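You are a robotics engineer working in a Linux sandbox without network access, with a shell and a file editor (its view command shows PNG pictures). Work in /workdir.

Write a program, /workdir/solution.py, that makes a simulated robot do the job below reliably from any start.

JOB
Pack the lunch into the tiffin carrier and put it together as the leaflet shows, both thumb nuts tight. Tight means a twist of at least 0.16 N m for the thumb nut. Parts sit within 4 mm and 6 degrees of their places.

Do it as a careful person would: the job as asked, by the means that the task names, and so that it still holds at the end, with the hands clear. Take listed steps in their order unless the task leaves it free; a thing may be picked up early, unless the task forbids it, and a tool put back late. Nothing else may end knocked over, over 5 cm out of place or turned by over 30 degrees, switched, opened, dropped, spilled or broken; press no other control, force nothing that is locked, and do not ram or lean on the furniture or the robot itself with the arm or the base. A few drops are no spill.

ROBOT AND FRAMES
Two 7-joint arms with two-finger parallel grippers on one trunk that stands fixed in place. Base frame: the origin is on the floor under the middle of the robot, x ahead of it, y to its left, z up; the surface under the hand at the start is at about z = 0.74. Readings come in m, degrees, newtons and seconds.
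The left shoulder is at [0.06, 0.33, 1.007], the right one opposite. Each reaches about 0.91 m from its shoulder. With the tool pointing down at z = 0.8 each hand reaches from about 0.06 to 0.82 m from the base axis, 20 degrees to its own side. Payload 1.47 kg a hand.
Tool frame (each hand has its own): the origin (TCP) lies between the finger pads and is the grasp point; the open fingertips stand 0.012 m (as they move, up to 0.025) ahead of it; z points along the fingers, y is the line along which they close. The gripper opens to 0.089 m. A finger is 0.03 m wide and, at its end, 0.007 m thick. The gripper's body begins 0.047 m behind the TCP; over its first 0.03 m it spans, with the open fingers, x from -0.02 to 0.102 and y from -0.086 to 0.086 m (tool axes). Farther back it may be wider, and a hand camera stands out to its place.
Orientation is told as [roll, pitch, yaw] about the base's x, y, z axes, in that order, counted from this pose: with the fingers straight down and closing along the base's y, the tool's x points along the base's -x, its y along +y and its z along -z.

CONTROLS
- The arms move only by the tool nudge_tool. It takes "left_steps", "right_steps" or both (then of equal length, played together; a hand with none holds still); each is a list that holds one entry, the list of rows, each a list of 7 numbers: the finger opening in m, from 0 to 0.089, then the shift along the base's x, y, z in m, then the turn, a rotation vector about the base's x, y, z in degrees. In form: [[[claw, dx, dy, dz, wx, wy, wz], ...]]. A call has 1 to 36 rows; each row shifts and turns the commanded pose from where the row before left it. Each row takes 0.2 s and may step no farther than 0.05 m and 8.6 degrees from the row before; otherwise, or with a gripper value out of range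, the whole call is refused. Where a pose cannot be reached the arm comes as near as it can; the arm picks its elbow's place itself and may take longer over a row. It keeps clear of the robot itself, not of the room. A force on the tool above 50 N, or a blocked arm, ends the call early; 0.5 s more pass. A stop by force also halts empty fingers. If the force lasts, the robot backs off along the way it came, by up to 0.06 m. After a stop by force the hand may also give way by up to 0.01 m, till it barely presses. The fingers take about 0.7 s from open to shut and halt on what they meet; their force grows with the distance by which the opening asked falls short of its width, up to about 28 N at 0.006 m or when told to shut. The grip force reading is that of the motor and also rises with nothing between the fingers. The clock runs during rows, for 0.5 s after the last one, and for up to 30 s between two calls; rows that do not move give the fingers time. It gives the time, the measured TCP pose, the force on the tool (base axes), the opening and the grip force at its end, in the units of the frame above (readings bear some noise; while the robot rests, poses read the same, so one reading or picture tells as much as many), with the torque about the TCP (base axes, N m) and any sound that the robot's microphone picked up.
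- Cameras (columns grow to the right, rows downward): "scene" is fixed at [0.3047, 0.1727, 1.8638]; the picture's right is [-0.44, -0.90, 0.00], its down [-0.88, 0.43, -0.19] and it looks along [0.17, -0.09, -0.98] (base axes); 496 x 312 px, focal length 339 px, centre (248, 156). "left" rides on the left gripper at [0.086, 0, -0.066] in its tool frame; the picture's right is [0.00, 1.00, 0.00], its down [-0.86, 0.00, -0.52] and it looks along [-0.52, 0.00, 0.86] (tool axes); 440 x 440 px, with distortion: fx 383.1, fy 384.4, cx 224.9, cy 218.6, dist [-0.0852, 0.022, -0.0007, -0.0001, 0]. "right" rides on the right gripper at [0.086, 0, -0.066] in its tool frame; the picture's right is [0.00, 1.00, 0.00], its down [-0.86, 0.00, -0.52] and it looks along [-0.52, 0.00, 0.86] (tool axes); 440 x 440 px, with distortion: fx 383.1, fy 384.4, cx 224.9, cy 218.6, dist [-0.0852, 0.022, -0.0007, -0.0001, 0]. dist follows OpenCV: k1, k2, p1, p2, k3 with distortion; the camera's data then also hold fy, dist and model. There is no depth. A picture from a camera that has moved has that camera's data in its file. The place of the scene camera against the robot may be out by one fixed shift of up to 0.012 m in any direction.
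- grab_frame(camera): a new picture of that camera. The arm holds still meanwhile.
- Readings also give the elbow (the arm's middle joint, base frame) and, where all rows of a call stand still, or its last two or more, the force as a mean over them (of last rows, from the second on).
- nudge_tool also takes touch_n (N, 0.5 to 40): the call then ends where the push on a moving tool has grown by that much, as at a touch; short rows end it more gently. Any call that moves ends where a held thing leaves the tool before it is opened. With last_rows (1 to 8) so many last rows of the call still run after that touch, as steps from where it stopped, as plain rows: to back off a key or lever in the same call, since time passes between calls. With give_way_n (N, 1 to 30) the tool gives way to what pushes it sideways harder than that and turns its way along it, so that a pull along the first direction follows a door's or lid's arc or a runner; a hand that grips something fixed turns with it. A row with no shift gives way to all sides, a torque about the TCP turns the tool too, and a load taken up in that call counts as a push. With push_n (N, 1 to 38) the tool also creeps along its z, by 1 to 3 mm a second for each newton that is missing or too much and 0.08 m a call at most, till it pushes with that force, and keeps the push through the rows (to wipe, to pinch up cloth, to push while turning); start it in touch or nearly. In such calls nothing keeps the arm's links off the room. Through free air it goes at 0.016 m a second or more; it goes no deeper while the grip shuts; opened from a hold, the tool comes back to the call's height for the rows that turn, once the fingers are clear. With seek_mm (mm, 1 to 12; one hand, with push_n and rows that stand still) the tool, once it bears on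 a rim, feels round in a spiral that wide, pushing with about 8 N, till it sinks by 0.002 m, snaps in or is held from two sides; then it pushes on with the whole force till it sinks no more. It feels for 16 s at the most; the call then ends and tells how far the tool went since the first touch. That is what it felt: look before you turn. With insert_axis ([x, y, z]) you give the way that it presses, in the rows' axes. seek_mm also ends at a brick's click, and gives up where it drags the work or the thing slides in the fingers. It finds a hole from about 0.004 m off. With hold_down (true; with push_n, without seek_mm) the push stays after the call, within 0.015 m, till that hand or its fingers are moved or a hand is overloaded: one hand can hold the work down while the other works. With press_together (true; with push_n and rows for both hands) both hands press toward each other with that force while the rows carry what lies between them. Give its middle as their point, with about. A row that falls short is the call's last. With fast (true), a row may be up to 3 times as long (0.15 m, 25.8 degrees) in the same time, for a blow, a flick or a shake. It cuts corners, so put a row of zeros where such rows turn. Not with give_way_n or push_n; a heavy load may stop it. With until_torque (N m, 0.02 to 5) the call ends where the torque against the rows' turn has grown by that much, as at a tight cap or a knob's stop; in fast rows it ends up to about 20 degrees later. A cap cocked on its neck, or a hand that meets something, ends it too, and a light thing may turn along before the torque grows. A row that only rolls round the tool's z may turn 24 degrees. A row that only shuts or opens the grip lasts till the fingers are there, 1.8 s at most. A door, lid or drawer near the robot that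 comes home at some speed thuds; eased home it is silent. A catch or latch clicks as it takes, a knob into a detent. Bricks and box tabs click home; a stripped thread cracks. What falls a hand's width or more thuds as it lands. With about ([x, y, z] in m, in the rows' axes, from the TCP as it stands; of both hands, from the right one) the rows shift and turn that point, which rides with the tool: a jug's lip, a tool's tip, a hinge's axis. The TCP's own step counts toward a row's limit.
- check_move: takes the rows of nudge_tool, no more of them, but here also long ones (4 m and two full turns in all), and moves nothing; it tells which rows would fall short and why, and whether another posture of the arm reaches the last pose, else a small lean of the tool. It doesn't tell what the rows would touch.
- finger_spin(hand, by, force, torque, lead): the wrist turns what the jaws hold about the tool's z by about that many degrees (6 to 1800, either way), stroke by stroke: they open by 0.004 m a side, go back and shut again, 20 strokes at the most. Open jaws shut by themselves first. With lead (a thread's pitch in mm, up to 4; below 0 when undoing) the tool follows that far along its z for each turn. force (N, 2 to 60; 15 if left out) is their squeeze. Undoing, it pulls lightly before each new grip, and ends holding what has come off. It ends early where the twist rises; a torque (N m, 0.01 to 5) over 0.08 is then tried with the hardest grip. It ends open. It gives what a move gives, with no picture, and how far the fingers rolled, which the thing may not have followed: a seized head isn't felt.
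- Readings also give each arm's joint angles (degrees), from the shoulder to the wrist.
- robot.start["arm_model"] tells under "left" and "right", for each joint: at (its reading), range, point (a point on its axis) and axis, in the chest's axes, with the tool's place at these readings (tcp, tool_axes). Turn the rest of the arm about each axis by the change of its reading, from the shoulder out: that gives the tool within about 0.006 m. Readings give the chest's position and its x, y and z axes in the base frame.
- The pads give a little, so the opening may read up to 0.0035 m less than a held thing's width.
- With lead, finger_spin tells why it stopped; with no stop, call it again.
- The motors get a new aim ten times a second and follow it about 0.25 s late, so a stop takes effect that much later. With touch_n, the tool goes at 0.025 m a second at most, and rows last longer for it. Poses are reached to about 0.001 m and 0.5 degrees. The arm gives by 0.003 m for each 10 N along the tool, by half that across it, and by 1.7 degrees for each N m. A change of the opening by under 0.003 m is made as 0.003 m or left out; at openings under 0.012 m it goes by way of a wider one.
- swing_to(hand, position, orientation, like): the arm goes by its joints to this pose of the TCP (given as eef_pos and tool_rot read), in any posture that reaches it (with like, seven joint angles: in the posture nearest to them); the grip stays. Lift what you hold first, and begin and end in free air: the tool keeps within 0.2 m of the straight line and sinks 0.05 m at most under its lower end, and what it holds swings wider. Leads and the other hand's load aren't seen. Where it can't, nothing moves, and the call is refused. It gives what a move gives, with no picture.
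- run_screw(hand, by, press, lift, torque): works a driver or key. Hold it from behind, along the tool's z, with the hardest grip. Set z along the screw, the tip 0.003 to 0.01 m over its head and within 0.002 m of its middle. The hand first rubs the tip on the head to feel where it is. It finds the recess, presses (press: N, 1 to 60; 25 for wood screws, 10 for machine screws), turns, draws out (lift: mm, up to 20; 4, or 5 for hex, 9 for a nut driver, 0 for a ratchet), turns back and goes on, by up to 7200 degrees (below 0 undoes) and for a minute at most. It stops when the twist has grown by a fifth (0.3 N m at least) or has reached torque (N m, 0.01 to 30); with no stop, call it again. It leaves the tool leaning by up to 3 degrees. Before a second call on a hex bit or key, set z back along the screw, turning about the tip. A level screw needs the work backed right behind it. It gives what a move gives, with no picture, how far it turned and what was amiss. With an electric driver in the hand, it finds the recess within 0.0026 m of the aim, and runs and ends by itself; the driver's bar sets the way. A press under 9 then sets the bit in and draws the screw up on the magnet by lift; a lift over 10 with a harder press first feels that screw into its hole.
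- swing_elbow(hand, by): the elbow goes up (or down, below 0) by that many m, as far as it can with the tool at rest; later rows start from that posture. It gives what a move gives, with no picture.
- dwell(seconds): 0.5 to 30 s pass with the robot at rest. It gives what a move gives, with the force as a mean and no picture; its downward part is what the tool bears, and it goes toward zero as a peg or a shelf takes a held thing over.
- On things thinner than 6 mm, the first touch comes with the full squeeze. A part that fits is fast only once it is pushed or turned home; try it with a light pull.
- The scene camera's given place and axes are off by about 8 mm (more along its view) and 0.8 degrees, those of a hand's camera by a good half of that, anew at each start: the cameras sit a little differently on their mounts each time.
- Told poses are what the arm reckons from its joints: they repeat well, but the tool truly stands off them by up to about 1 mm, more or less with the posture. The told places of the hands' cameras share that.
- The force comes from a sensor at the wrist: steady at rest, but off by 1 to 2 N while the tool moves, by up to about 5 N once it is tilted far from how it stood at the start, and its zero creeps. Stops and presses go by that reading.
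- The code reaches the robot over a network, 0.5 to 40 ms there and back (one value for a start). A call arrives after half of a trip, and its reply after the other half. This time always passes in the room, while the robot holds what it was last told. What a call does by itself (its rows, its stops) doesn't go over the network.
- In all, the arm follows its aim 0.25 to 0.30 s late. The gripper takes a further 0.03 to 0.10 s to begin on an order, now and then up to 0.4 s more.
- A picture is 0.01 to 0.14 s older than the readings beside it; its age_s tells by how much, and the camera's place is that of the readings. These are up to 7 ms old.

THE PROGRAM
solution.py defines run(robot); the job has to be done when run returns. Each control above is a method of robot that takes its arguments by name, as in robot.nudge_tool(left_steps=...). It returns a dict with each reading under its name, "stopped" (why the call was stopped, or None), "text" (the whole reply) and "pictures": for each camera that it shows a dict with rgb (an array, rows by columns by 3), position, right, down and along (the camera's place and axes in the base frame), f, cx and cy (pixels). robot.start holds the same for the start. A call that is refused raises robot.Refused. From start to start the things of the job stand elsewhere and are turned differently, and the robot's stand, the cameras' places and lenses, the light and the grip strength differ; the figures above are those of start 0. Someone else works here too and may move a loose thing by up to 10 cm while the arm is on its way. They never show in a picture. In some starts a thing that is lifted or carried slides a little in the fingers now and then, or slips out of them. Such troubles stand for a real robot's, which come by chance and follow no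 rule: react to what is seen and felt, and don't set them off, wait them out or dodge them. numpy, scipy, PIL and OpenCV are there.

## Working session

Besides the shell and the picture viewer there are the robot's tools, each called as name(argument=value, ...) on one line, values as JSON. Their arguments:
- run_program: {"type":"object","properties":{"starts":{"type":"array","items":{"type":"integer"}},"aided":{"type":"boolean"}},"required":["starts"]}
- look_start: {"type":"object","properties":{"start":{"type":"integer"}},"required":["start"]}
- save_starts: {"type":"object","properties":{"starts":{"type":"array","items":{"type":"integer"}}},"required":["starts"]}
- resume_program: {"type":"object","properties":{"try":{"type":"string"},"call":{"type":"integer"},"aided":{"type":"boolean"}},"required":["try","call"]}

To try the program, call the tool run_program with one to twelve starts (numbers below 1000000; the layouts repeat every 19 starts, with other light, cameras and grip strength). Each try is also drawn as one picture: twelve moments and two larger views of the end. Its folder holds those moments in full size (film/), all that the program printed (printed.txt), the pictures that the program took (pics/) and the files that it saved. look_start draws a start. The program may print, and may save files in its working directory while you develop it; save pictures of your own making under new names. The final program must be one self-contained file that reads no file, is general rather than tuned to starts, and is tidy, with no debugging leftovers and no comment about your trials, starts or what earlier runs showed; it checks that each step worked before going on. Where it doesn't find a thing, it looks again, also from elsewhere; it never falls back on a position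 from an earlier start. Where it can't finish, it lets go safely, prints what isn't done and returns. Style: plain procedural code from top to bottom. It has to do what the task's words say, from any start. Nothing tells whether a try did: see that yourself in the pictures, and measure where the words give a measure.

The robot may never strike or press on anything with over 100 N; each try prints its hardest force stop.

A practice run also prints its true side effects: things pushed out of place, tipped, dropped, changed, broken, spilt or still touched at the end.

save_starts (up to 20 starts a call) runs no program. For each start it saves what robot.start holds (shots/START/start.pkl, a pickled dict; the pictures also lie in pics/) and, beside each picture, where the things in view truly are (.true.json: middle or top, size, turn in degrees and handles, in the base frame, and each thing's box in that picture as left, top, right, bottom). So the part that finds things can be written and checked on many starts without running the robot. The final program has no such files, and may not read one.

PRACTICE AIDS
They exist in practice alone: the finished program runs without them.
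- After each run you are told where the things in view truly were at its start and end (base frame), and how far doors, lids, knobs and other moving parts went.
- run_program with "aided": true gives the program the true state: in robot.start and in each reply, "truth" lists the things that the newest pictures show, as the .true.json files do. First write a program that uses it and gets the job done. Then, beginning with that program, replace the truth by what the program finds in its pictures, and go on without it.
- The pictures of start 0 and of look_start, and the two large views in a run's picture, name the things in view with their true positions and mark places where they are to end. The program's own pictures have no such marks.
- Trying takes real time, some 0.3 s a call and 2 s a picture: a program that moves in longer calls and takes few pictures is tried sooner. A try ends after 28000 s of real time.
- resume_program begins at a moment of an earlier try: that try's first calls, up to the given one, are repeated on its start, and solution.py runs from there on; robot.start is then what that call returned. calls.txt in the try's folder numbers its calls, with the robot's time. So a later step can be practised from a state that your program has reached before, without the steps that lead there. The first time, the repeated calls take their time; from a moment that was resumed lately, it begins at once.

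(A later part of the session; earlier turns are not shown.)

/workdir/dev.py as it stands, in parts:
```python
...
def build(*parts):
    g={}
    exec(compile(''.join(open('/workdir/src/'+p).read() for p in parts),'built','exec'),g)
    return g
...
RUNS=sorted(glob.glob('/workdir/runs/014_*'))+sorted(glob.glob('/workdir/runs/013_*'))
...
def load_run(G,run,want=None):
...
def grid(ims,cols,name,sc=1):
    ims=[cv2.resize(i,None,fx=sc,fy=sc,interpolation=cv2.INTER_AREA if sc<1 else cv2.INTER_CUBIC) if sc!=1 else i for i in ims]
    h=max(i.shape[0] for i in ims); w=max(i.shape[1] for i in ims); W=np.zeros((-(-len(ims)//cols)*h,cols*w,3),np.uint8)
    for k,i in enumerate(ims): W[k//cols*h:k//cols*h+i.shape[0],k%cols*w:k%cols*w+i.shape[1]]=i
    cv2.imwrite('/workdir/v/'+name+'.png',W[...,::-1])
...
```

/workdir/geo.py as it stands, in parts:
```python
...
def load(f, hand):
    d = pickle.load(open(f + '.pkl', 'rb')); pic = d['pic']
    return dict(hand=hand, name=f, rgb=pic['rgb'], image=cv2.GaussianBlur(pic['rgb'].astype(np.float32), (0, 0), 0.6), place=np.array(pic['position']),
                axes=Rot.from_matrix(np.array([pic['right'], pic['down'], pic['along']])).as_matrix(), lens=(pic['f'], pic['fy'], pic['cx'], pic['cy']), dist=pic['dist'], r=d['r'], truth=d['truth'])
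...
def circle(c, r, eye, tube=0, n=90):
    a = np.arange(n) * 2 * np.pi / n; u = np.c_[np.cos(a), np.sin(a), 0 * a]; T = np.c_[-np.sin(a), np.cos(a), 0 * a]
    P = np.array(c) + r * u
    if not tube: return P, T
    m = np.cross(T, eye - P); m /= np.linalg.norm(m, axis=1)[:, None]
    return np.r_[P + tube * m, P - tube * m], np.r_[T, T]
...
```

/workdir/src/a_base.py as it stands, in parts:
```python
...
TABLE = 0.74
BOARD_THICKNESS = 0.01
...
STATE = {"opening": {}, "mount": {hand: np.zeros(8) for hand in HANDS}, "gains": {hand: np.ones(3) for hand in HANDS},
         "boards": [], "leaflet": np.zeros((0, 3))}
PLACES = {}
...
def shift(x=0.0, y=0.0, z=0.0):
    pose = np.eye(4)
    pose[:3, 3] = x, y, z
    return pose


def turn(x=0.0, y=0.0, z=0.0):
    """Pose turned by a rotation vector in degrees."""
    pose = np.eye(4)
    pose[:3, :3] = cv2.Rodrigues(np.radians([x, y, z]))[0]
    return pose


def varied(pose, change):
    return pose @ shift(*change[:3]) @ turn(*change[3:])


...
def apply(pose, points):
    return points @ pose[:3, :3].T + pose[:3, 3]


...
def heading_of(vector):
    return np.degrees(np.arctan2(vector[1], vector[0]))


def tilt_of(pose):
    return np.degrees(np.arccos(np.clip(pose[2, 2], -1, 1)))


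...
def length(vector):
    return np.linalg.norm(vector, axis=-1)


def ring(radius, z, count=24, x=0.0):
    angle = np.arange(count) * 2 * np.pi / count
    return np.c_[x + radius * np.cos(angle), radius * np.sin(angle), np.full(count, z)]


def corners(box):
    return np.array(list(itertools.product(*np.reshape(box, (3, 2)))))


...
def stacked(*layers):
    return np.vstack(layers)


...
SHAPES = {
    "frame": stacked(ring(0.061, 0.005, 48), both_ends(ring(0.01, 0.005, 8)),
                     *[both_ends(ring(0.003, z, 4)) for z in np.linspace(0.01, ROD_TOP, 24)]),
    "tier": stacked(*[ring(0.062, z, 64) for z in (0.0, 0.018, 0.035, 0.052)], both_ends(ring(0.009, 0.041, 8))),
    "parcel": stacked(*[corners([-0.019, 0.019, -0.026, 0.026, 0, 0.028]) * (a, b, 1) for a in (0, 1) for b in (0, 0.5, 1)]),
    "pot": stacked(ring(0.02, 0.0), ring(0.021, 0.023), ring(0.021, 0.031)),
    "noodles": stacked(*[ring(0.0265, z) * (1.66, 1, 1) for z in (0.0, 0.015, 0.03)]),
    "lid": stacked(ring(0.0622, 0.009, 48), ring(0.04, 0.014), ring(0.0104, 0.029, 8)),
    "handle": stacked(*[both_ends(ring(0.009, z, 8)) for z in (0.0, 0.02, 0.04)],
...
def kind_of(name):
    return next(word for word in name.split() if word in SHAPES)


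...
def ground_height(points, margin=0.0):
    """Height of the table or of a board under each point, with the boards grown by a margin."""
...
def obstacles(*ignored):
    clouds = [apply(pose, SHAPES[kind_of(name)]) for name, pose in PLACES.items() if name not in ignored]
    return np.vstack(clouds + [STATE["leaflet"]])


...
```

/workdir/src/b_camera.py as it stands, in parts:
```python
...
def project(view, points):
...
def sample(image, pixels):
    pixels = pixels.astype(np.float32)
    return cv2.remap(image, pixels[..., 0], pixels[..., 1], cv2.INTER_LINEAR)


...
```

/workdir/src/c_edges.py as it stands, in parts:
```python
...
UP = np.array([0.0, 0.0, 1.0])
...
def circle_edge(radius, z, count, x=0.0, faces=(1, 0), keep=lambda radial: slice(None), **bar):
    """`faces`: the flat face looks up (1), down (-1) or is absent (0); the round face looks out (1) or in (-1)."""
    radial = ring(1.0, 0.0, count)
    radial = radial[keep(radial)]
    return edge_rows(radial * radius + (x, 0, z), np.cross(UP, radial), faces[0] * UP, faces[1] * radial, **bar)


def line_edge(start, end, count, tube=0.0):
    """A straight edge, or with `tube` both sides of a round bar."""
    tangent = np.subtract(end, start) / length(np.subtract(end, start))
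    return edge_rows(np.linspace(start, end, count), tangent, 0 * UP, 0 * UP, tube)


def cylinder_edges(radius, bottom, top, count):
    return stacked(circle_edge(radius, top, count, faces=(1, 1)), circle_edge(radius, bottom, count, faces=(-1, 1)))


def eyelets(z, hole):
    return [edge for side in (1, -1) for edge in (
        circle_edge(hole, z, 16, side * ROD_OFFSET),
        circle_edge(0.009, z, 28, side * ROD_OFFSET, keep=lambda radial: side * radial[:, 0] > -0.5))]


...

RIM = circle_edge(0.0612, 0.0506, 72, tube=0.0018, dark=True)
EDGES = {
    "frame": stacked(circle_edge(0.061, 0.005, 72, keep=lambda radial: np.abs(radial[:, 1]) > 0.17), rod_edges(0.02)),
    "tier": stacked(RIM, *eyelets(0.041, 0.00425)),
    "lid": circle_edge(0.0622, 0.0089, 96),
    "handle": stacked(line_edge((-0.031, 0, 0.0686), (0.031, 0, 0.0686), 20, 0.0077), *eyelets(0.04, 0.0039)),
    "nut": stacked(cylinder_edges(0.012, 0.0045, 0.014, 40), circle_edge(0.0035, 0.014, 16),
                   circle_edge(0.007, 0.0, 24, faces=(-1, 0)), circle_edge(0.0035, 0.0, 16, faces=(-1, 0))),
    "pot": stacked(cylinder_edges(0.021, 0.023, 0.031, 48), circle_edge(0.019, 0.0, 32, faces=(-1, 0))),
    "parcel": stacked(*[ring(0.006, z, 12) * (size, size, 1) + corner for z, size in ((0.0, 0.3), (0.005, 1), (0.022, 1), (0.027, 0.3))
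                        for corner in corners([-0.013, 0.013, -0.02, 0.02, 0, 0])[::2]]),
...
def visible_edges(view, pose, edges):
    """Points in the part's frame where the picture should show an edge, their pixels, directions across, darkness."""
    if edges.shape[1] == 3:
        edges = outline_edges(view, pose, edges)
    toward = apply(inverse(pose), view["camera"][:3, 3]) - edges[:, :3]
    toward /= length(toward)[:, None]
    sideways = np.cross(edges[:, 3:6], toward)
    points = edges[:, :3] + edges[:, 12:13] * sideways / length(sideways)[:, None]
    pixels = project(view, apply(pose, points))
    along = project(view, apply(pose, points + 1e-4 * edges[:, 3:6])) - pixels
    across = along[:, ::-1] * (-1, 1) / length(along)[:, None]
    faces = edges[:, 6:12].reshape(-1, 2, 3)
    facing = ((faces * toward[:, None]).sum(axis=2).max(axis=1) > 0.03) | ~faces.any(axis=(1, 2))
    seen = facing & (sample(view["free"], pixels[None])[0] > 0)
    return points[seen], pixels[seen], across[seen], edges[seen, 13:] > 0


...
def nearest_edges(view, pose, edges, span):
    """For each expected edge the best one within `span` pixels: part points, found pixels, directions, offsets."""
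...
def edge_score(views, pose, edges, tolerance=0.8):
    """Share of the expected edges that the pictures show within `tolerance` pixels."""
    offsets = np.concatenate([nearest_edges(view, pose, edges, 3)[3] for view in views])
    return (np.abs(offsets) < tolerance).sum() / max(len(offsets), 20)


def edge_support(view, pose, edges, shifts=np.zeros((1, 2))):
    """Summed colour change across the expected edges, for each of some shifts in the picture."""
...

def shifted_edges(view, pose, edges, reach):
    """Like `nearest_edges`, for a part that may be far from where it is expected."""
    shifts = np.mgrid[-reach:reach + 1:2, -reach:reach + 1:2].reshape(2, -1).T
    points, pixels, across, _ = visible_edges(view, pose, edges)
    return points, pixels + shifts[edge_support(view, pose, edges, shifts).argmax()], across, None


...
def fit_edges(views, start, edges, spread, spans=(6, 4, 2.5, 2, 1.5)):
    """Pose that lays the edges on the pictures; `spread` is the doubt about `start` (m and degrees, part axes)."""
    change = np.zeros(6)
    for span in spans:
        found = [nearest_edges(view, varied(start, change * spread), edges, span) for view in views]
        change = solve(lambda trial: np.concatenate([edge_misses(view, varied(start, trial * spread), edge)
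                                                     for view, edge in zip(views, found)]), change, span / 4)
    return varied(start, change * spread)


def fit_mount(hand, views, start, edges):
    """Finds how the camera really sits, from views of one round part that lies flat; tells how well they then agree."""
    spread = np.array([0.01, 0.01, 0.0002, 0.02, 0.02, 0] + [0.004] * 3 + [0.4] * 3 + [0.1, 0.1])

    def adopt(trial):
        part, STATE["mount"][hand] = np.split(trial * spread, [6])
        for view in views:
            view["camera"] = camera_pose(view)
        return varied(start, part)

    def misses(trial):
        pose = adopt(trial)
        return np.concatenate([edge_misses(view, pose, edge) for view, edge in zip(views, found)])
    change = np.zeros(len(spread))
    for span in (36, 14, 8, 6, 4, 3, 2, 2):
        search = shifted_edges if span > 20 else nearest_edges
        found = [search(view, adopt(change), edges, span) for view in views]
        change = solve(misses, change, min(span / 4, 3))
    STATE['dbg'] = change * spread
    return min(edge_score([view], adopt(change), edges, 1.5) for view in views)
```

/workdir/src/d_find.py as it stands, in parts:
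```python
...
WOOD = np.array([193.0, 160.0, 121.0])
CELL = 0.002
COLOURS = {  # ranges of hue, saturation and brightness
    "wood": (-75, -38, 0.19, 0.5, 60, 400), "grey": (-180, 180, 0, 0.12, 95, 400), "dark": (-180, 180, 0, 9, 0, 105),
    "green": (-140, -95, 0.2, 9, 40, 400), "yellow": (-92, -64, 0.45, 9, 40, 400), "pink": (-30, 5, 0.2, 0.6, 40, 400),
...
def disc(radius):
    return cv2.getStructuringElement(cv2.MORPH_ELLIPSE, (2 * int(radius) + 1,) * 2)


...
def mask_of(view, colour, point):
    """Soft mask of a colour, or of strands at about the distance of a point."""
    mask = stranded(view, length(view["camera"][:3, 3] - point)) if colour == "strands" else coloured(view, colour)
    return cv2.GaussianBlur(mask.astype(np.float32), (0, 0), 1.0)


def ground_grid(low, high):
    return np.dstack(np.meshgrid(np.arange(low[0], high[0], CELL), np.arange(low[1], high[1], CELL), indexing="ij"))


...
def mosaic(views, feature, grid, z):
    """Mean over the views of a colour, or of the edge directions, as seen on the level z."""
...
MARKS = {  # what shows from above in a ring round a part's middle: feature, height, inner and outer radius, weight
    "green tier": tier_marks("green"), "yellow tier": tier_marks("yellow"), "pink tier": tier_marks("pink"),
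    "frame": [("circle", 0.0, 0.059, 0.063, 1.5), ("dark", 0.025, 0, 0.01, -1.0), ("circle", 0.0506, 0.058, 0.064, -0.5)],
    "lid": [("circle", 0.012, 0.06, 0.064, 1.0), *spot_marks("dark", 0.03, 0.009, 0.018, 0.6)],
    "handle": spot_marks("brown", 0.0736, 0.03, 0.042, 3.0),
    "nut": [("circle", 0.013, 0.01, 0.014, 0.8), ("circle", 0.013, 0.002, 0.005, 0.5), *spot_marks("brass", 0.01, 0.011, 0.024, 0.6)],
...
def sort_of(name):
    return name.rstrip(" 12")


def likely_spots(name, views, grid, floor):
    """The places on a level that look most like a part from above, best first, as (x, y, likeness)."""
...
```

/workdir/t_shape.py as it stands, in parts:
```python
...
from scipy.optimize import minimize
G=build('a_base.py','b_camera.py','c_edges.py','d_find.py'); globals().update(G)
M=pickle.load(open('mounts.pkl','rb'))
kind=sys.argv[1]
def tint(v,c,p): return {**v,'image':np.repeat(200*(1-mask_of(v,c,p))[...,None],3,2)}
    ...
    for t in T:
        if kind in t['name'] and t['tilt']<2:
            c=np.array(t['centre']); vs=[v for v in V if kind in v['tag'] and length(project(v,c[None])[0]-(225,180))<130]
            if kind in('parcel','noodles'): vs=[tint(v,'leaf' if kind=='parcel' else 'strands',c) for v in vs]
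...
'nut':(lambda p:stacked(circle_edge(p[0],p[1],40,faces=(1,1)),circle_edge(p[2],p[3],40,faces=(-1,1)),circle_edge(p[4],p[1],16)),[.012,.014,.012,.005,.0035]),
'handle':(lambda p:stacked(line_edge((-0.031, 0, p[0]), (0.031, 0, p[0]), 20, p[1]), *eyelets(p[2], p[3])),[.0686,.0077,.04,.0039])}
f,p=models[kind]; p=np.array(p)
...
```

View /workdir/v/m.png

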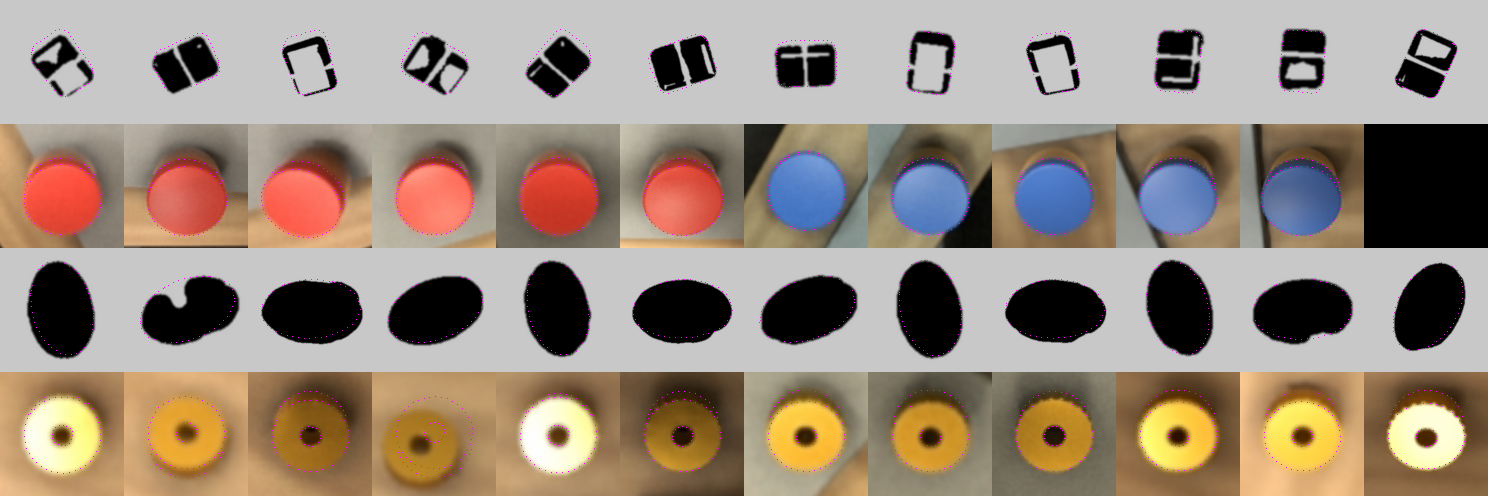

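```bash
cd /workdir && python - <<'E'
s=open('src/c_edges.py').read()
s=s.replace("cylinder_edges(0.012, 0.0045, 0.014, 40), circle_edge(0.0035, 0.014, 16)","cylinder_edges(0.0122, 0.0045, 0.0139, 40), circle_edge(0.0034, 0.0139, 16)")
s=s.replace("cylinder_edges(0.021, 0.023, 0.031, 48)","cylinder_edges(0.0207, 0.0226, 0.031, 48)")
s=s.replace("line_edge((-0.031, 0, 0.0686), (0.031, 0, 0.0686), 20, 0.0077), *eyelets(0.04, 0.0039)","line_edge((-0.031, 0, 0.0683), (0.031, 0, 0.0683), 20, 0.0077), *eyelets(0.0398, 0.0038)")
i=s.index('    "parcel": stacked'); j=s.index('}',i)
s=s[:i]+'''    "parcel": stacked(*[ring(radius, z, 12) + corner for radius, z in ((0.002, 0.0), (0.006, 0.006), (0.006, 0.022), (0.002, 0.026))
                        for corner in corners([-0.0125, 0.0125, -0.0195, 0.0195, 0, 0])[::2]]),
    "noodles": stacked(*[ring(radius, z) * (1.66, 1, 1) for radius, z in ((0.0244, 0.0), (0.0265, 0.008), (0.0255, 0.017), (0.014, 0.026))]),
'''+s[j:]
open('src/c_edges.py','w').write(s)
s=open('src/d_find.py').read()
s+='''

TINTS = {"parcel": ("green", "leaf"), "noodles": ("straw", "strands")}
FALLEN = {"pot": ((90, 0, 0), (180, 0, 0)), "nut": ((90, 0, 0), (180, 0, 0)), "parcel": ((90, 0, 0), (0, 90, 0)), "handle": ((90, 0, 0),)}
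ROUND = ("pot", "nut", "lid")
FREE = np.array([0.005, 0.005, 0.005, 8, 8, 6])
LEVEL = np.array([0.005, 0.005, 0, 0, 0, 6])


def middle(name, pose):
    return apply(pose, np.array([0, 0, SHAPES[kind_of(name)][:, 2].max() / 2]))


def prepared(name, views, point):
    """The views that show a point; for soft food with colour masks in place of the picture, since its outline is vague."""
    views = [view for view in views if sample(view["free"], project(view, point + ring(0.02, 0, 6))[None]).any()]
    if kind_of(name) not in TINTS:
        return views
    return [{**view, "image": np.dstack([150 * (1 - mask_of(view, colour, point)) for colour in TINTS[kind_of(name)]])} for view in views]


def match(name, views, pose):
    return edge_score(views, pose, EDGES[kind_of(name)], 2.2 if kind_of(name) in TINTS else 1.0)


def resting(name, spot, attitude):
    """Pose of a part that lies in an attitude with its middle over a spot."""
    height = apply(attitude, SHAPES[kind_of(name)])[:, 2].min()
    return shift(*(spot - middle(name, attitude) * (1, 1, 0) - height * UP)) @ attitude


def best_heading(name, views, spot, attitude):
    edges, shifts = EDGES[kind_of(name)], np.mgrid[-6:7:2, -6:7:2].reshape(2, -1).T
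    headings = range(0, 360, 10) if 1 < tilt_of(attitude) < 179 else (0,) if kind_of(name) in ROUND else range(0, 180, 3)
    poses = [resting(name, spot, turn(z=heading) @ attitude) for heading in headings]
    return max(poses, key=lambda pose: sum(edge_support(view, pose, edges, shifts).max() for view in views))


def fit_part(name, views, start):
    """Pose near `start` that fits the prepared views, level on its ground unless it clearly is not; and how well it fits."""
    edges = EDGES[kind_of(name)]
    pose = fit_edges(views, start, edges, FREE, (10, 8, 6, 4, 3, 2.5))
    ground = ground_height(apply(pose, SHAPES[kind_of(name)]), -0.008)
    if tilt_of(pose) < 12 and abs(pose[2, 3] - ground.max()) < 0.006:
        level = resting(name, np.r_[middle(name, pose)[:2], ground.max()], turn(z=heading_of(pose[:3, 0])))
        level = fit_edges(views, level, edges, LEVEL, (4, 3, 2.5))
        if match(name, views, level) > match(name, views, pose) - 0.06:
            pose = level
    return pose, match(name, views, pose)


def examine(name, views, spot):
    """The best fitting way for a part to lie at a spot."""
    views = prepared(name, views, spot + 0.01 * UP)
    if not views:
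        return np.eye(4), 0.0
    fits = []
    for rotation in ((0, 0, 0), *FALLEN.get(kind_of(name), ())):
        pose, score = fit_part(name, views, best_heading(name, views, spot, turn(*rotation)))
        fits.append((pose, score - 0.05 * any(rotation)))
        if score > 0.75:
            break
    return max(fits, key=lambda fit: fit[1])
'''
open('src/d_find.py','w').write(s)
E
cat >> dev.py <<'E'
def setup(G,run,want):
    S=G['STATE']; S['mount']=pickle.load(open('/workdir/mounts.pkl','rb'))[run]; V,T=load_run(G,run,want)
    for h in G['HANDS']:
        S['gains'][h]=np.ones(3); G['balance_colours'](h,[v for v in V if v['hand']==h and v['tag']=='survey'])
    S['boards']=[(t['pose'],np.array(t['size'][:2])) for t in T if 'board' in t['name']]
    return V,T
def err(G,n,P,t):
    d=(G['middle'](n,P)-t['centre'])*1000; y=(G['heading_of'](P[:3,0])-t['yaw']+90)%180-90 if G['kind_of'](n) not in G['ROUND'] else 0
    return '%.0f,%.0f,%.0f y%.0f t%.0f%s'%(*d,y,G['tilt_of'](P),'/%d'%t['tilt'] if t['tilt'] else '')
E
cat > t_e.py <<'E'
from dev import *
G=build('a_base.py','b_camera.py','c_edges.py','d_find.py'); globals().update(G)
g=ground_grid((0.2,-0.56),(0.95,0.75)); R={}
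for run in RUNS[int(sys.argv[1])::2]:
    V,T=setup(G,run,['survey']); t0=time.time()
    for n in MARKS:
        if len(sys.argv)>2 and not any(a in n for a in sys.argv[2:]): continue
        sp=likely_spots(n,V,g,0.745); ts=[t for t in T if t['name']==n]; out=''; bad=[0]
        for s in sp[:len(ts)+(2 if n in('nut','red pot') else 0)]:
            P,sc=examine(n,V,np.r_[s[:2],ground_height(np.array([s]))[0]])
            t=min(ts,key=lambda t:length(s[:2]-t['centre'][:2]))
            if length(s[:2]-t['centre'][:2])<0.02: out+='%.2f %s; '%(sc,err(G,n,P,t))
            else: bad.append(sc)
        R.setdefault(n,[]).append(out+('(%.2f)'%max(bad) if max(bad) else ''))
    print(run[-7:],'%.0f'%(time.time()-t0),end='; ')
print()
for n in R: print('%-7s'%n[:7],'| '.join(R[n]).replace('-0','0').replace('0.','.').replace(' y0','').replace(' t0;',''))
E
export OMP_NUM_THREADS=1; python t_e.py 0 > o0 2>&1 & python t_e.py 1 > o1 2>&1; wait; cat o0 o1
```

```text
_start0 11; start12 10; start23 11; _start3 11; _start9 11; _start4 11; 
green t .83 2,0,1 y1 t1; | .81 1,0,2 y-1 t2; | .84 -1,0,1 t2; | .84 0,1,0 | .87 1,0,1 t1; | .90 1,1,2 t1; 
yellow  .86 1,-1,2 t1; | .88 1,-1,2 t6/5; | .85 -1,0,2 t1; | .93 0,-1,0 | .82 0,0,0 | .82 1,0,3 t1; 
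pink ti .87 2,0,1 t1; | .74 0,0,2 t2; | .86 -1,0,1 y1 t2; | .79 1,0,0 | .88 0,0,1 t1; | .81 1,0,0 
frame   .69 0,-1,2 | .70 0,0,5 | .68 0,0,-5 | .84 1,0,4 | .76 0,0,2 | .82 1,-1,4 
lid     1.00 0,0,0 t1; | 1.00 0,0,0 t1; | 1.00 0,0,0 t1; | 1.00 0,0,0 | 1.00 0,0,-1 t1; | 1.00 0,0,0 t1; 
handle  .93 -1,0,0 | .99 0,-1,0 | .92 0,0,0 | .96 0,0,0 | .93 0,0,0 | .90 0,0,0 
nut     .76 0,0,0 .83 0,1,0 (.48)| .94 1,-1,0 .84 1,0,0 (.51)| .93 0,1,0 .84 0,0,0 (.53)| .92 0,0,0 .91 1,0,0 (.44)| .99 0,0,0 .94 0,0,0 (.46)| .89 0,0,0 .90 0,0,0 (.44)
parcel  .98 -1,0,0 .74 -2,-1,1 y1 t13; | .84 0,0,0 y-1 t14/13; .80 1,0,12 y-1 t2; | .98 0,0,0 y-1 .81 -1,1,4 y1 t6; | .95 -1,0,0 y1 t16/11; .97 -4,0,1 y-4 t26; | .97 -1,0,0 y1 1.00 0,0,0 | .99 0,0,0 y-1 .72 0,0,0 
noodles .69 1,1,0 y3 t16; | .71 1,-1,1 y-1 t21; | .82 2,0,-2 t30; | .79 2,0,0 y-1 | .66 0,1,-1 y2 t22; | .75 2,1,0 y3 
red pot .92 0,1,0 (.53)| .87 0,0,0 (.44)| .39 -2,0,-8 t6/82; (.32)| .81 0,0,0 (.20)| .98 0,0,-1 t26/25; (.47)| .47 -6,0,-12 t12/82; (.45)
blue po .63 -1,-3,-5 t0/19; | .92 0,0,0 | .93 0,0,0 | .94 1,0,0 | .90 1,0,0 | .95 0,0,0 
_start1 11; start15 10; start25 11; _start8 12; start11 11; _start6 11; 
green t .87 0,0,2 t1; | .85 0,0,3 t1; | .86 0,0,2 t1; | .88 0,0,2 t1; | .85 1,-1,-4 t1; | .82 0,0,2 t1; 
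yellow  .77 1,0,2 t1; | .75 -1,-1,0 y1 | .87 0,0,3 y-1 | .90 0,0,1 t1; | .80 1,-1,-2 t6/5; | .88 0,0,3 
pink ti .81 1,0,2 t2; | .82 0,0,2 t10/8; | .81 1,0,0 | .90 0,0,2 t1; | .89 2,0,-3 y-1 t1; | .92 -1,-1,2 t2; 
frame   .55 -1,0,1 y1 t1; | .76 0,0,3 | .68 0,-1,4 | .76 0,0,3 | .74 1,0,-5 y1 | .79 -1,-1,6 
lid     1.00 -1,0,-1 t1; | 1.00 0,-1,0 t1; | 1.00 -1,0,0 t1; | 1.00 0,0,0 t1; | 1.00 0,0,-1 t1; | 1.00 0,1,0 t1; 
handle  .95 -2,0,0 y1 | .94 0,-1,0 | .94 -1,0,0 | .97 0,0,0 | .92 0,0,0 | .96 0,0,0 
nut     .84 -1,2,0 t9; .71 -2,0,0 (.52)| .87 1,-1,0 .93 0,0,2 t2; (.43)| .88 0,0,0 .45 -1,-1,-2 t24/90; (.52)| .74 -2,1,0 t13; .94 0,0,0 (.66)| .91 0,0,0 .91 0,0,0 (.62)| .92 0,0,0 .56 2,0,-2 t12/90; (.44)
parcel  .95 -1,-2,1 y-1 t13/14; .71 0,-2,1 t1/21; | .83 0,0,5 t14; .99 0,0,0 y-1 | .70 0,1,0 y1 .78 -1,0,4 t8; | .94 -1,0,0 y-1 t15/19; .93 -1,1,3 y3 t29; | 1.00 0,0,0 .84 -1,1,6 y1 t30; | 1.00 1,-3,-10 t12; .81 0,-1,6 t5; 
noodles .68 1,0,1 y6 t13; | .81 2,0,0 y3 | .69 -2,1,0 y-3 | .85 1,2,0 y-3 t18; | .80 -1,-1,-1 y-1 t22; | .81 -2,0,-2 t24; 
red pot .70 -2,-2,0 (.40)| .74 1,1,1 t4; (.28)| .91 -1,0,0 (.44)| .89 0,0,0 (.38)| .87 0,0,0 (.45)| .90 -1,0,0 (.49)
blue po .77 -1,1,0 | .94 0,0,0 | .96 0,1,0 | .92 0,0,0 | .67 -3,0,-5 t0/19; | .95 0,1,0 
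```

```bash
cd /workdir && python - <<'E'
s=open('src/c_edges.py').read()
s=s.replace('''    return stacked(circle_edge(radius, top, count, faces=(1, 1)), circle_edge(radius, bottom, count, faces=(-1, 1)))
''','''    return stacked(circle_edge(radius, top, count, faces=(1, 1)), circle_edge(radius, bottom, count, faces=(-1, 1)),
                   line_edge((0, 0, bottom + 0.001), (0, 0, top - 0.001), 5, radius))
''')
s=s.replace('circle_edge(0.019, 0.0, 32, faces=(-1, 0))),','circle_edge(0.019, 0.0, 32, faces=(-1, 0)),\n                   line_edge((0, 0, 0.002), (0, 0, 0.02), 12, 0.0195)),')
s=s.replace("    seen = facing & (","    seen = facing & ((length(sideways) > 0.75) | (edges[:, 12] < 0.01)) & (")
s=s.replace('''def shifted_edges(view, pose, edges, reach):
    """Like `nearest_edges`, for a part that may be far from where it is expected."""
    shifts = np.mgrid[-reach:reach + 1:2, -reach:reach + 1:2].reshape(2, -1).T
    points, pixels, across, _ = visible_edges(view, pose, edges)
    return points, pixels + shifts[edge_support(view, pose, edges, shifts).argmax()], across, None
''','''def shifts_within(reach):
    return np.mgrid[-reach:reach + 1:2, -reach:reach + 1:2].reshape(2, -1).T


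def matched_edges(view, pose, edges, span):
    """Like `nearest_edges`; over a wide span the edges are looked for all together."""
    if span < 10:
        return nearest_edges(view, pose, edges, span)
    points, pixels, across, _ = visible_edges(view, pose, edges)
    shifts = shifts_within(span)
    return points, pixels + shifts[edge_support(view, pose, edges, shifts).argmax()], across, None
''')
s=s.replace("found = [nearest_edges(view, varied(start, change * spread), edges, span) for view in views]","found = [matched_edges(view, varied(start, change * spread), edges, span) for view in views]")
s=s.replace("change, span / 4)","change, min(span / 4, 3))")
s=s.replace('''    for span in (36, 14, 8, 6, 4, 3, 2, 2):
        search = shifted_edges if span > 20 else nearest_edges
        found = [search(view, adopt(change), edges, span) for view in views]''','''    for span in (36, 14, 8, 6, 4, 3, 2, 2):
        found = [matched_edges(view, adopt(change), edges, span) for view in views]''')
open('src/c_edges.py','w').write(s)
s=open('src/d_find.py').read()
i=s.index('def resting')
s=s[:i]+'''def resting(name, spot, attitude):
    """Pose of a part that lies in an attitude with its middle over a spot."""
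    height = apply(attitude, SHAPES[kind_of(name)])[:, 2].min()
    return shift(*(spot - middle(name, attitude) * (1, 1, 0) - height * UP)) @ attitude


def best_heading(name, views, spot, attitude):
    edges, fallen = EDGES[kind_of(name)], 1 < tilt_of(attitude) < 179
    headings = range(0, 360, 12) if fallen else (0,) if kind_of(name) in ROUND else range(0, 180, 3)
    poses = [resting(name, spot, turn(z=heading) @ attitude) for heading in headings]
    shifts = shifts_within(14 if fallen else 8)
    return max(poses, key=lambda pose: sum(edge_support(view, pose, edges, shifts).max() for view in views))


def sloped(name, pose):
    """A level pose laid onto the plane that fits the ground under it, which differs at the edge of a board."""
    points = apply(pose, SHAPES[kind_of(name)]) * (1, 1, 0)
    centre = points.mean(axis=0)
    points = np.vstack([(points - centre) * share for share in (0.3, 0.6, 0.9)])
    along_x, along_y, height = np.linalg.lstsq(points + UP, ground_height(points + centre), rcond=None)[0]
    return shift(*centre[:2], height) @ turn(np.degrees(along_y), -np.degrees(along_x)) @ turn(z=heading_of(pose[:3, 0]))


def fit_upright(name, views, start):
    """An upright part stands level unless it clearly leans; it is likelier to lean at the edge of a board."""
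    edges = EDGES[kind_of(name)]
    level = fit_edges(views, start, edges, LEVEL, (12, 8, 6, 4, 3, 2.5))
    leaning = sloped(name, level)
    bonus = 0.03 if tilt_of(leaning) > 2 else 0.2
    leaning = fit_edges(views, leaning, edges, FREE, (12, 8, 6, 4, 3, 2.5))
    return level if match(name, views, level) + bonus > match(name, views, leaning) else leaning


def examine(name, views, spot):
    """The best fitting way for a part to lie at a spot, and how well it fits."""
    views = prepared(name, views, spot + 0.01 * UP)
    if not views:
        return np.eye(4), 0.0
    poses = [fit_upright(name, views, best_heading(name, views, spot, np.eye(4)))]
    if match(name, views, poses[0]) < 0.8:
        poses += [fit_edges(views, best_heading(name, views, spot, turn(*rotation)), EDGES[kind_of(name)], FREE, (14, 8, 6, 4, 3, 2.5))
                  for rotation in FALLEN.get(kind_of(name), ())]
    return max(((pose, match(name, views, pose) - 0.1 * (tilt_of(pose) > 45)) for pose in poses), key=lambda fit: fit[1])
'''
s=s.replace("FREE = np.array([0.005, 0.005, 0.005, 8, 8, 6])","FREE = np.array([0.004, 0.004, 0.004, 3, 3, 4])")
open('src/d_find.py','w').write(s)
E
sed -i 's/if length(s\[:2\]-t\[.centre.\]\[:2\])<0.02: out+=.*/if length(s[:2]-t["centre"][:2])<0.02:\n                if t["tilt"] or tilt_of(P)>1 or sc<0.7 or length(middle(n,P)-t["centre"])>0.0025: out+="%s %.2f %s; "%(run[-2:],sc,err(G,n,P,t))/' t_e.py
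sed -i "s/print('%-7s'%n\[:7\],'| '.join(R\[n\])/print('%-7s'%n[:7],''.join(R[n])/" t_e.py
export OMP_NUM_THREADS=1; python t_e.py 0 > o0 2>&1 & python t_e.py 1 > o1 2>&1; wait; cat o0 o1
```

```text
_start0 13; start12 13; start23 13; _start3 11; _start9 13; _start4 13; 
green t t0 .83 2,0,1 y1 t1; 12 .65 1,1,0 y-1 23 .84 -1,0,1 t2; t4 .90 1,1,2 t1; 
yellow  t0 .70 1,0,0 12 .88 1,-1,2 t6/5; 23 .85 -1,0,2 t1; t4 .82 1,0,3 t1; 
pink ti t0 .87 2,0,1 t1; 12 .64 1,1,0 y-1 t3 .84 1,0,1 t1; t9 .88 0,0,1 t2; 
frame   t0 .58 0,-1,-5 y1 12 .64 0,0,-5 23 .68 0,0,-5 t3 .66 1,0,-5 t9 .67 0,0,-5 t4 .73 1,-1,-5 
lid     
handle  
nut     (.42)(.43)(.40)(.35)(.42)(.41)
parcel  12 .84 0,0,0 y-1 t12/13; t3 .81 -3,-2,-5 t0/11; t3 .85 1,-1,7 y-76 t87; 
noodles t9 .70 1,2,0 y2 
red pot (.45)(.35)23 .38 -3,0,-2 t95/82; (.22)(.17)t9 .39 -12,-1,-7 t0/25; (.37)t4 .38 -3,2,-5 t0/82; (.54)
blue po t0 .63 -1,-3,-5 t0/19; 
_start1 14; start15 12; start25 12; _start8 12; start11 12; _start6 12; 
green t 15 .85 0,0,3 t1; 25 .67 0,0,0 11 .86 1,-1,-4 t1; t6 .63 0,0,0 
yellow  t1 .62 0,0,0 25 .87 0,0,3 y-1 11 .80 1,-1,-2 t6/5; t6 .88 0,0,3 
pink ti t1 .80 1,0,2 t2; 15 .82 0,0,2 t10/8; 25 .86 0,0,2 t2; t8 .90 0,0,2 t1; 11 .89 2,0,-3 y-1 t2; t6 .92 -1,-1,2 t2; 
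frame   t1 .49 -2,0,-5 y1 15 .60 0,0,-5 25 .58 0,-1,-5 t8 .64 0,0,-5 11 .74 1,0,-5 y1 t6 .66 -1,0,-5 
lid     t6 1.00 0,1,0 t1; 
handle  
nut     (.42)(.39)25 .70 0,-1,0 t87/90; (.42)(.35)(.47)t6 .45 4,-5,-3 t78/90; (.46)
parcel  t1 .96 -1,-2,2 y-1 t9/14; t1 .78 0,-1,2 y-1 t14/21; 25 .78 -6,-2,-7 y-82 t91; 25 .69 -1,-1,0 t8 .82 -2,0,-5 t0/19; t8 .88 -3,1,0 t6 .98 1,-4,-12 y-1 t4; t6 .70 0,0,0 
noodles t1 .67 3,-1,0 y7 25 .70 -2,1,0 y-3 11 .78 -1,2,0 y5 t6 .72 -2,1,0 y-2 
red pot t1 .71 -2,-2,0 (.35)15 .66 1,0,0 (.28)(.50)(.28)(.43)(.46)
blue po 11 .68 -3,0,-5 t0/19; 
```

```bash
cd /workdir && python - <<'E'
s=open('src/a_base.py').read()
s=s.replace('"frame": stacked(ring(0.061, 0.005, 48),','"frame": stacked(ring(0.061, 0.0, 48),').replace('"lid": stacked(ring(0.0622, 0.009, 48),','"lid": stacked(ring(0.057, 0.0), ring(0.0622, 0.009, 48),')
open('src/a_base.py','w').write(s)
s=open('src/d_find.py').read()
i=s.index('def best_heading'); j=s.index('def sloped')
s=s[:i]+'''def best_heading(name, views, spot):
    poses = [shift(*spot) @ turn(z=heading) for heading in ((0,) if kind_of(name) in ROUND else range(0, 180, 3))]
    return max(poses, key=lambda pose: sum(edge_support(view, pose, EDGES[kind_of(name)], shifts_within(8)).max() for view in views))


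'''+s[j:]
i=s.index('    poses = [fit_upright(')
s=s[:i]+'''    poses = [fit_upright(name, views, best_heading(name, views, spot))]
    if match(name, views, poses[0]) < 0.8:
        for rotation, heading in itertools.product(FALLEN.get(kind_of(name), ()), range(0, 360, 30)):
            start = resting(name, spot, turn(z=heading) @ turn(*rotation))
            poses.append(fit_edges(views, start, EDGES[kind_of(name)], FREE, (16, 8, 6, 4, 2.5)))
    return max(((pose, match(name, views, pose) - 0.1 * (tilt_of(pose) > 45)) for pose in poses), key=lambda fit: fit[1])
'''
s=s.replace('FALLEN = {"pot": ((90, 0, 0), (180, 0, 0)),','FALLEN = {"pot": ((20, 0, 0), (85, 0, 0), (180, 0, 0)),')
open('src/d_find.py','w').write(s)
s=open('t_shape.py').read()
s=s.replace("'handle':(lambda","'tier':(lambda p:stacked(circle_edge(p[0],p[1],72,tube=p[2],dark=True),*eyelets(p[3],p[4])),[.0612,.0506,.0018,.041,.00425]),\n'handle':(lambda")
s=s.replace("if kind in t['name'] and","if kind in t['name'] and 'board' not in t['name'] and").replace("kind in v['tag'] and","(kind in v['tag'] or SV and v['tag']=='survey') and").replace("kind=sys.argv[1]","kind=sys.argv[1]; SV=len(sys.argv)>2")
open('t_shape.py','w').write(s)
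E
export OMP_NUM_THREADS=1; (python t_e.py 0 pot nut frame lid> o0 2>&1; python t_shape.py tier >> o0) & python t_e.py 1 pot nut frame lid > o1 2>&1;  python t_shape.py tier sv >> o1; wait; cat o0 o1
```

```text
_start0 9; start12 9; start23 9; _start3 8; _start9 9; _start4 8; 
frame   t0 .66 0,-1,0 12 .63 0,0,0 23 .69 0,0,0 
lid     
nut     (.43)(.52)(.40)(.43)(.48)(.41)
red pot (.64)(.46)23 .73 0,0,-2 t81/82; (.28)(.24)t9 .95 0,0,-1 t25/25; (.55)t4 .65 -8,0,0 t80/82; (.57)
blue po t0 .88 0,1,0 t19/19; 
tier 33 [61.   50.6   2.   42.2   4.25] 0.0003437277996289358 [0.83 0.89 0.84 0.81 0.91 0.84 0.85 0.88 0.9  0.93 0.89 0.9  0.88 0.87
 0.88 0.94 0.9  0.89 0.88 0.93 0.91 0.93 0.84 0.89 0.91 0.39 0.39 0.83
 0.9  0.89 0.84 0.89 0.92]
_start1 11; start15 9; start25 8; _start8 8; start11 9; _start6 7; 
frame   t1 .51 -2,0,0 y1 15 .67 0,0,0 25 .63 -1,-1,0 t8 .70 0,0,0 
lid     
nut     (.44)(.40)25 .65 0,-1,-1 t87/90; (.45)(.37)(.49)t6 .77 0,-1,-2 t89/90; (.53)
red pot t1 .72 -2,-2,-1 t3; (.46)15 .66 1,0,0 (.31)(.53)(.29)(.49)(.49)
blue po t1 .84 0,2,1 t6; 11 .99 0,0,0 t18/19; 
tier 33 [61.   50.6   2.   42.5   4.25] 0.0003745190755148673 [0.84 0.88 0.86 0.8  0.92 0.88 0.89 0.85 0.9  0.93 0.91 0.93 0.9  0.87
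 0.9  0.92 0.9  0.9  0.88 0.92 0.94 0.93 0.88 0.92 0.91 0.45 0.51 0.82
 0.9  0.91 0.83 0.89 0.91]
```

```bash
cd /workdir && python - <<'E'
s=open('src/c_edges.py').read()
s=s.replace("circle_edge(0.0612, 0.0506, 72, tube=0.0018, dark=True)","circle_edge(0.061, 0.0506, 72, tube=0.002, dark=True)").replace("eyelets(0.041, 0.00425)","eyelets(0.0423, 0.00425)")
open('src/c_edges.py','w').write(s)
s=open('src/d_find.py').read()
s=s.replace('''    """Pose of a part that lies in an attitude with its middle over a spot."""
    height = apply(attitude, SHAPES[kind_of(name)])[:, 2].min()
    return shift(*(spot - middle(name, attitude) * (1, 1, 0) - height * UP)) @ attitude
''','''    """Pose of a part that lies in an attitude with its mark over a spot."""
    mark = apply(attitude, MARKS[sort_of(name)][0][1] * UP)
    return shift(*(spot - (*mark[:2], apply(attitude, SHAPES[kind_of(name)])[:, 2].min()))) @ attitude
''')
s+='''

def find_board(views, grid, evidence, size, near):
    """Pose of a board of a known size that lies near a point; `evidence` is high for its colour and low for the table's."""
    offsets = CELL * (np.arange(-125, 126)[:, None] + 1j * np.arange(-125, 126))
    options = []
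    for heading in range(-24, 25, 3):
        local = offsets * np.exp(-1j * np.radians(heading))
        outside = np.maximum(np.abs(local.real) - size[0] / 2, np.abs(local.imag) - size[1] / 2)
        likeness = fftconvolve(evidence, -np.sign(outside) * (np.abs(outside) < 0.03), "same") * (length(grid - near[:2]) < 0.2)
        options.append((likeness.max(), heading, *grid.reshape(-1, 2)[likeness.argmax()]))
    _, heading, x, y = max(options)
    points = corners([-size[0] / 2, size[0] / 2, -size[1] / 2, size[1] / 2, BOARD_THICKNESS, BOARD_THICKNESS])[[0, 2, 6, 4]]
    edges = stacked(*[line_edge(start, end, 40) for start, end in zip(points, np.roll(points, 1, axis=0))])
    return fit_edges(views, shift(x, y, TABLE) @ turn(z=heading), edges, LEVEL, (8, 5, 3)), np.array(size)


def map_table(views, grid):
    """Finds the two boards, the wall at the table's right end, and the leaflet that rises where the bare table ends ahead."""
    wood = mosaic(views, "wood", grid, TABLE)
    evidence = mosaic(views, "grey", grid, TABLE + BOARD_THICKNESS) - wood
    STATE["boards"] = []
    for size, names in BOARDS:
        near = np.median([likely_spots(name, views, grid, TABLE + 0.005)[0] for name in names], axis=0)
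        STATE["boards"].append(find_board(views, grid, evidence, size, near))
    boards = ground_height(np.c_[grid.reshape(-1, 2), np.zeros(wood.size)]).reshape(wood.shape) > TABLE
    table = cv2.morphologyEx((wood > 0.3).astype(np.uint8), cv2.MORPH_OPEN, disc(8)) | boards
    beyond = cv2.morphologyEx(1 - table, cv2.MORPH_OPEN, np.ones((65, 65))) > 0
    row, column = np.argwhere(boards).mean(axis=0).astype(int)
    wall = np.median([grid[0, np.flatnonzero(line[:column]).max(initial=0), 1] for line in beyond[row - 40:row + 40]])
    fronts = [grid[row + np.append(beyond[row:, index], True).argmax() - 1, index] for index in range(0, wood.shape[1], 10)]
    ramp = [(x + 0.19 * share, y, TABLE + 0.27 * share) for x, y in fronts for share in np.linspace(0, 1, 17) if x > grid[row, 0, 0] + 0.1]
    STATE["wall"] = wall
    STATE["fixtures"] = stacked(ramp, [(x, wall, z) for x in np.arange(0.1, 0.9, 0.02) for z in np.arange(TABLE, 1.4, 0.02)])
'''
s=s.replace('CELL = 0.002\n','CELL = 0.002\nBOARDS = (((0.34, 0.3), ("green tier", "yellow tier", "pink tier")), ((0.3, 0.3), ("lid", "handle", "noodles")))\n')
open('src/d_find.py','w').write(s)
s=open('src/a_base.py').read()
s=s.replace('"boards": [], "leaflet": np.zeros((0, 3))}','"boards": [], "wall": -0.475, "fixtures": np.zeros((0, 3))}').replace('STATE["leaflet"]','STATE["fixtures"]')
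open('src/a_base.py','w').write(s)
E
cat > t_g.py <<'E'
from dev import *
G=build('a_base.py','b_camera.py','c_edges.py','d_find.py'); globals().update(G)
g=ground_grid((0.16,-0.75),(1.05,0.75)); ims=[]
for run in RUNS[int(sys.argv[1])::2]:
    V,T=setup(G,run,['survey']); t0=time.time(); map_table(V,g); out=''
    for P,sz in STATE['boards']:
        t=min([t for t in T if 'board' in t['name']],key=lambda t:length(P[:2,3]-t['centre'][:2])); out+=' %s y%.1f %s'%(((P[:2,3]-t['centre'][:2])*1000).round(),heading_of(P[:3,0])-t['yaw'],t['size'][:2])
    print(run[-7:],'%.0f'%(time.time()-t0),out,'wall %.3f %.3f'%(STATE['wall'],STATE['wall']-P[1,3]))
    pts=np.c_[g.reshape(-1,2),np.full(g[...,0].size,.74)]; tot=0; cnt=1e-3
    for v in V:
        px=project(v,pts).reshape(g.shape); f=sample(v['free'],px)[...,None]; tot=tot+f*sample(v['image'],px); cnt=cnt+f
    im=(tot/cnt).astype(np.uint8); cell=lambda p:(int((p[1]+.75)/CELL),int((p[0]-.16)/CELL))
    for p in STATE['fixtures']:
        if p[2]<.745: cv2.circle(im,cell(p),4,(255,0,0),-1)
    t=[t for t in T if 'leaf' in t['name']][0]; a,b=apply(t['pose'],np.array([[-.21,-.0965,0],[.21,-.0965,0]])); cv2.line(im,cell(a),cell(b),(0,0,255),2)
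    ims.append(im[::-1,::-1])
grid(ims,3,'g'+sys.argv[1],.6)
E
export OMP_NUM_THREADS=1; python t_g.py 0 > o0 2>&1 & python t_g.py 1 > o1 2>&1; wait; cat o0 o1; python -c "
import cv2,numpy as np
cv2.imwrite('v/m.png',np.vstack([cv2.imread('v/g%s.png'%k) for k in(0,1)]))"
```

```text
_start0 7  [0. 0.] y89.7 [0.3, 0.34] [-1. -1.] y89.8 [0.3, 0.3] wall -0.550 -0.318
start12 7  [0. 1.] y89.5 [0.3, 0.34] [ 1. -1.] y90.0 [0.3, 0.3] wall -0.482 -0.371
start23 7  [-1.  1.] y89.6 [0.3, 0.34] [1. 0.] y90.1 [0.3, 0.3] wall -0.532 -0.372
_start3 7  [-0.  0.] y90.5 [0.3, 0.34] [-0. -0.] y90.1 [0.3, 0.3] wall -0.532 -0.372
_start9 7  [ 1. -0.] y90.2 [0.3, 0.34] [-1. -0.] y90.1 [0.3, 0.3] wall -0.552 -0.292
_start4 7  [0. 0.] y89.5 [0.3, 0.34] [ 0. -0.] y90.0 [0.3, 0.3] wall -0.532 -0.372
_start1 7  [-1. -0.] y89.7 [0.3, 0.34] [-0. -1.] y90.7 [0.3, 0.3] wall -0.550 -0.218
start15 7  [-1.  1.] y90.0 [0.3, 0.34] [-0. -1.] y90.0 [0.3, 0.3] wall -0.532 -0.371
start25 7  [0. 1.] y89.4 [0.3, 0.34] [ 0. -0.] y90.1 [0.3, 0.3] wall -0.556 -0.346
_start8 7  [-1.  2.] y89.6 [0.3, 0.34] [-0.  0.] y90.0 [0.3, 0.3] wall -0.482 -0.372
start11 7  [2. 0.] y89.9 [0.3, 0.34] [-0. -0.] y90.0 [0.3, 0.3] wall -0.556 -0.296
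_start6 7  [-0.  0.] y89.5 [0.3, 0.34] [-0. -0.] y90.1 [0.3, 0.3] wall -0.542 -0.332
```

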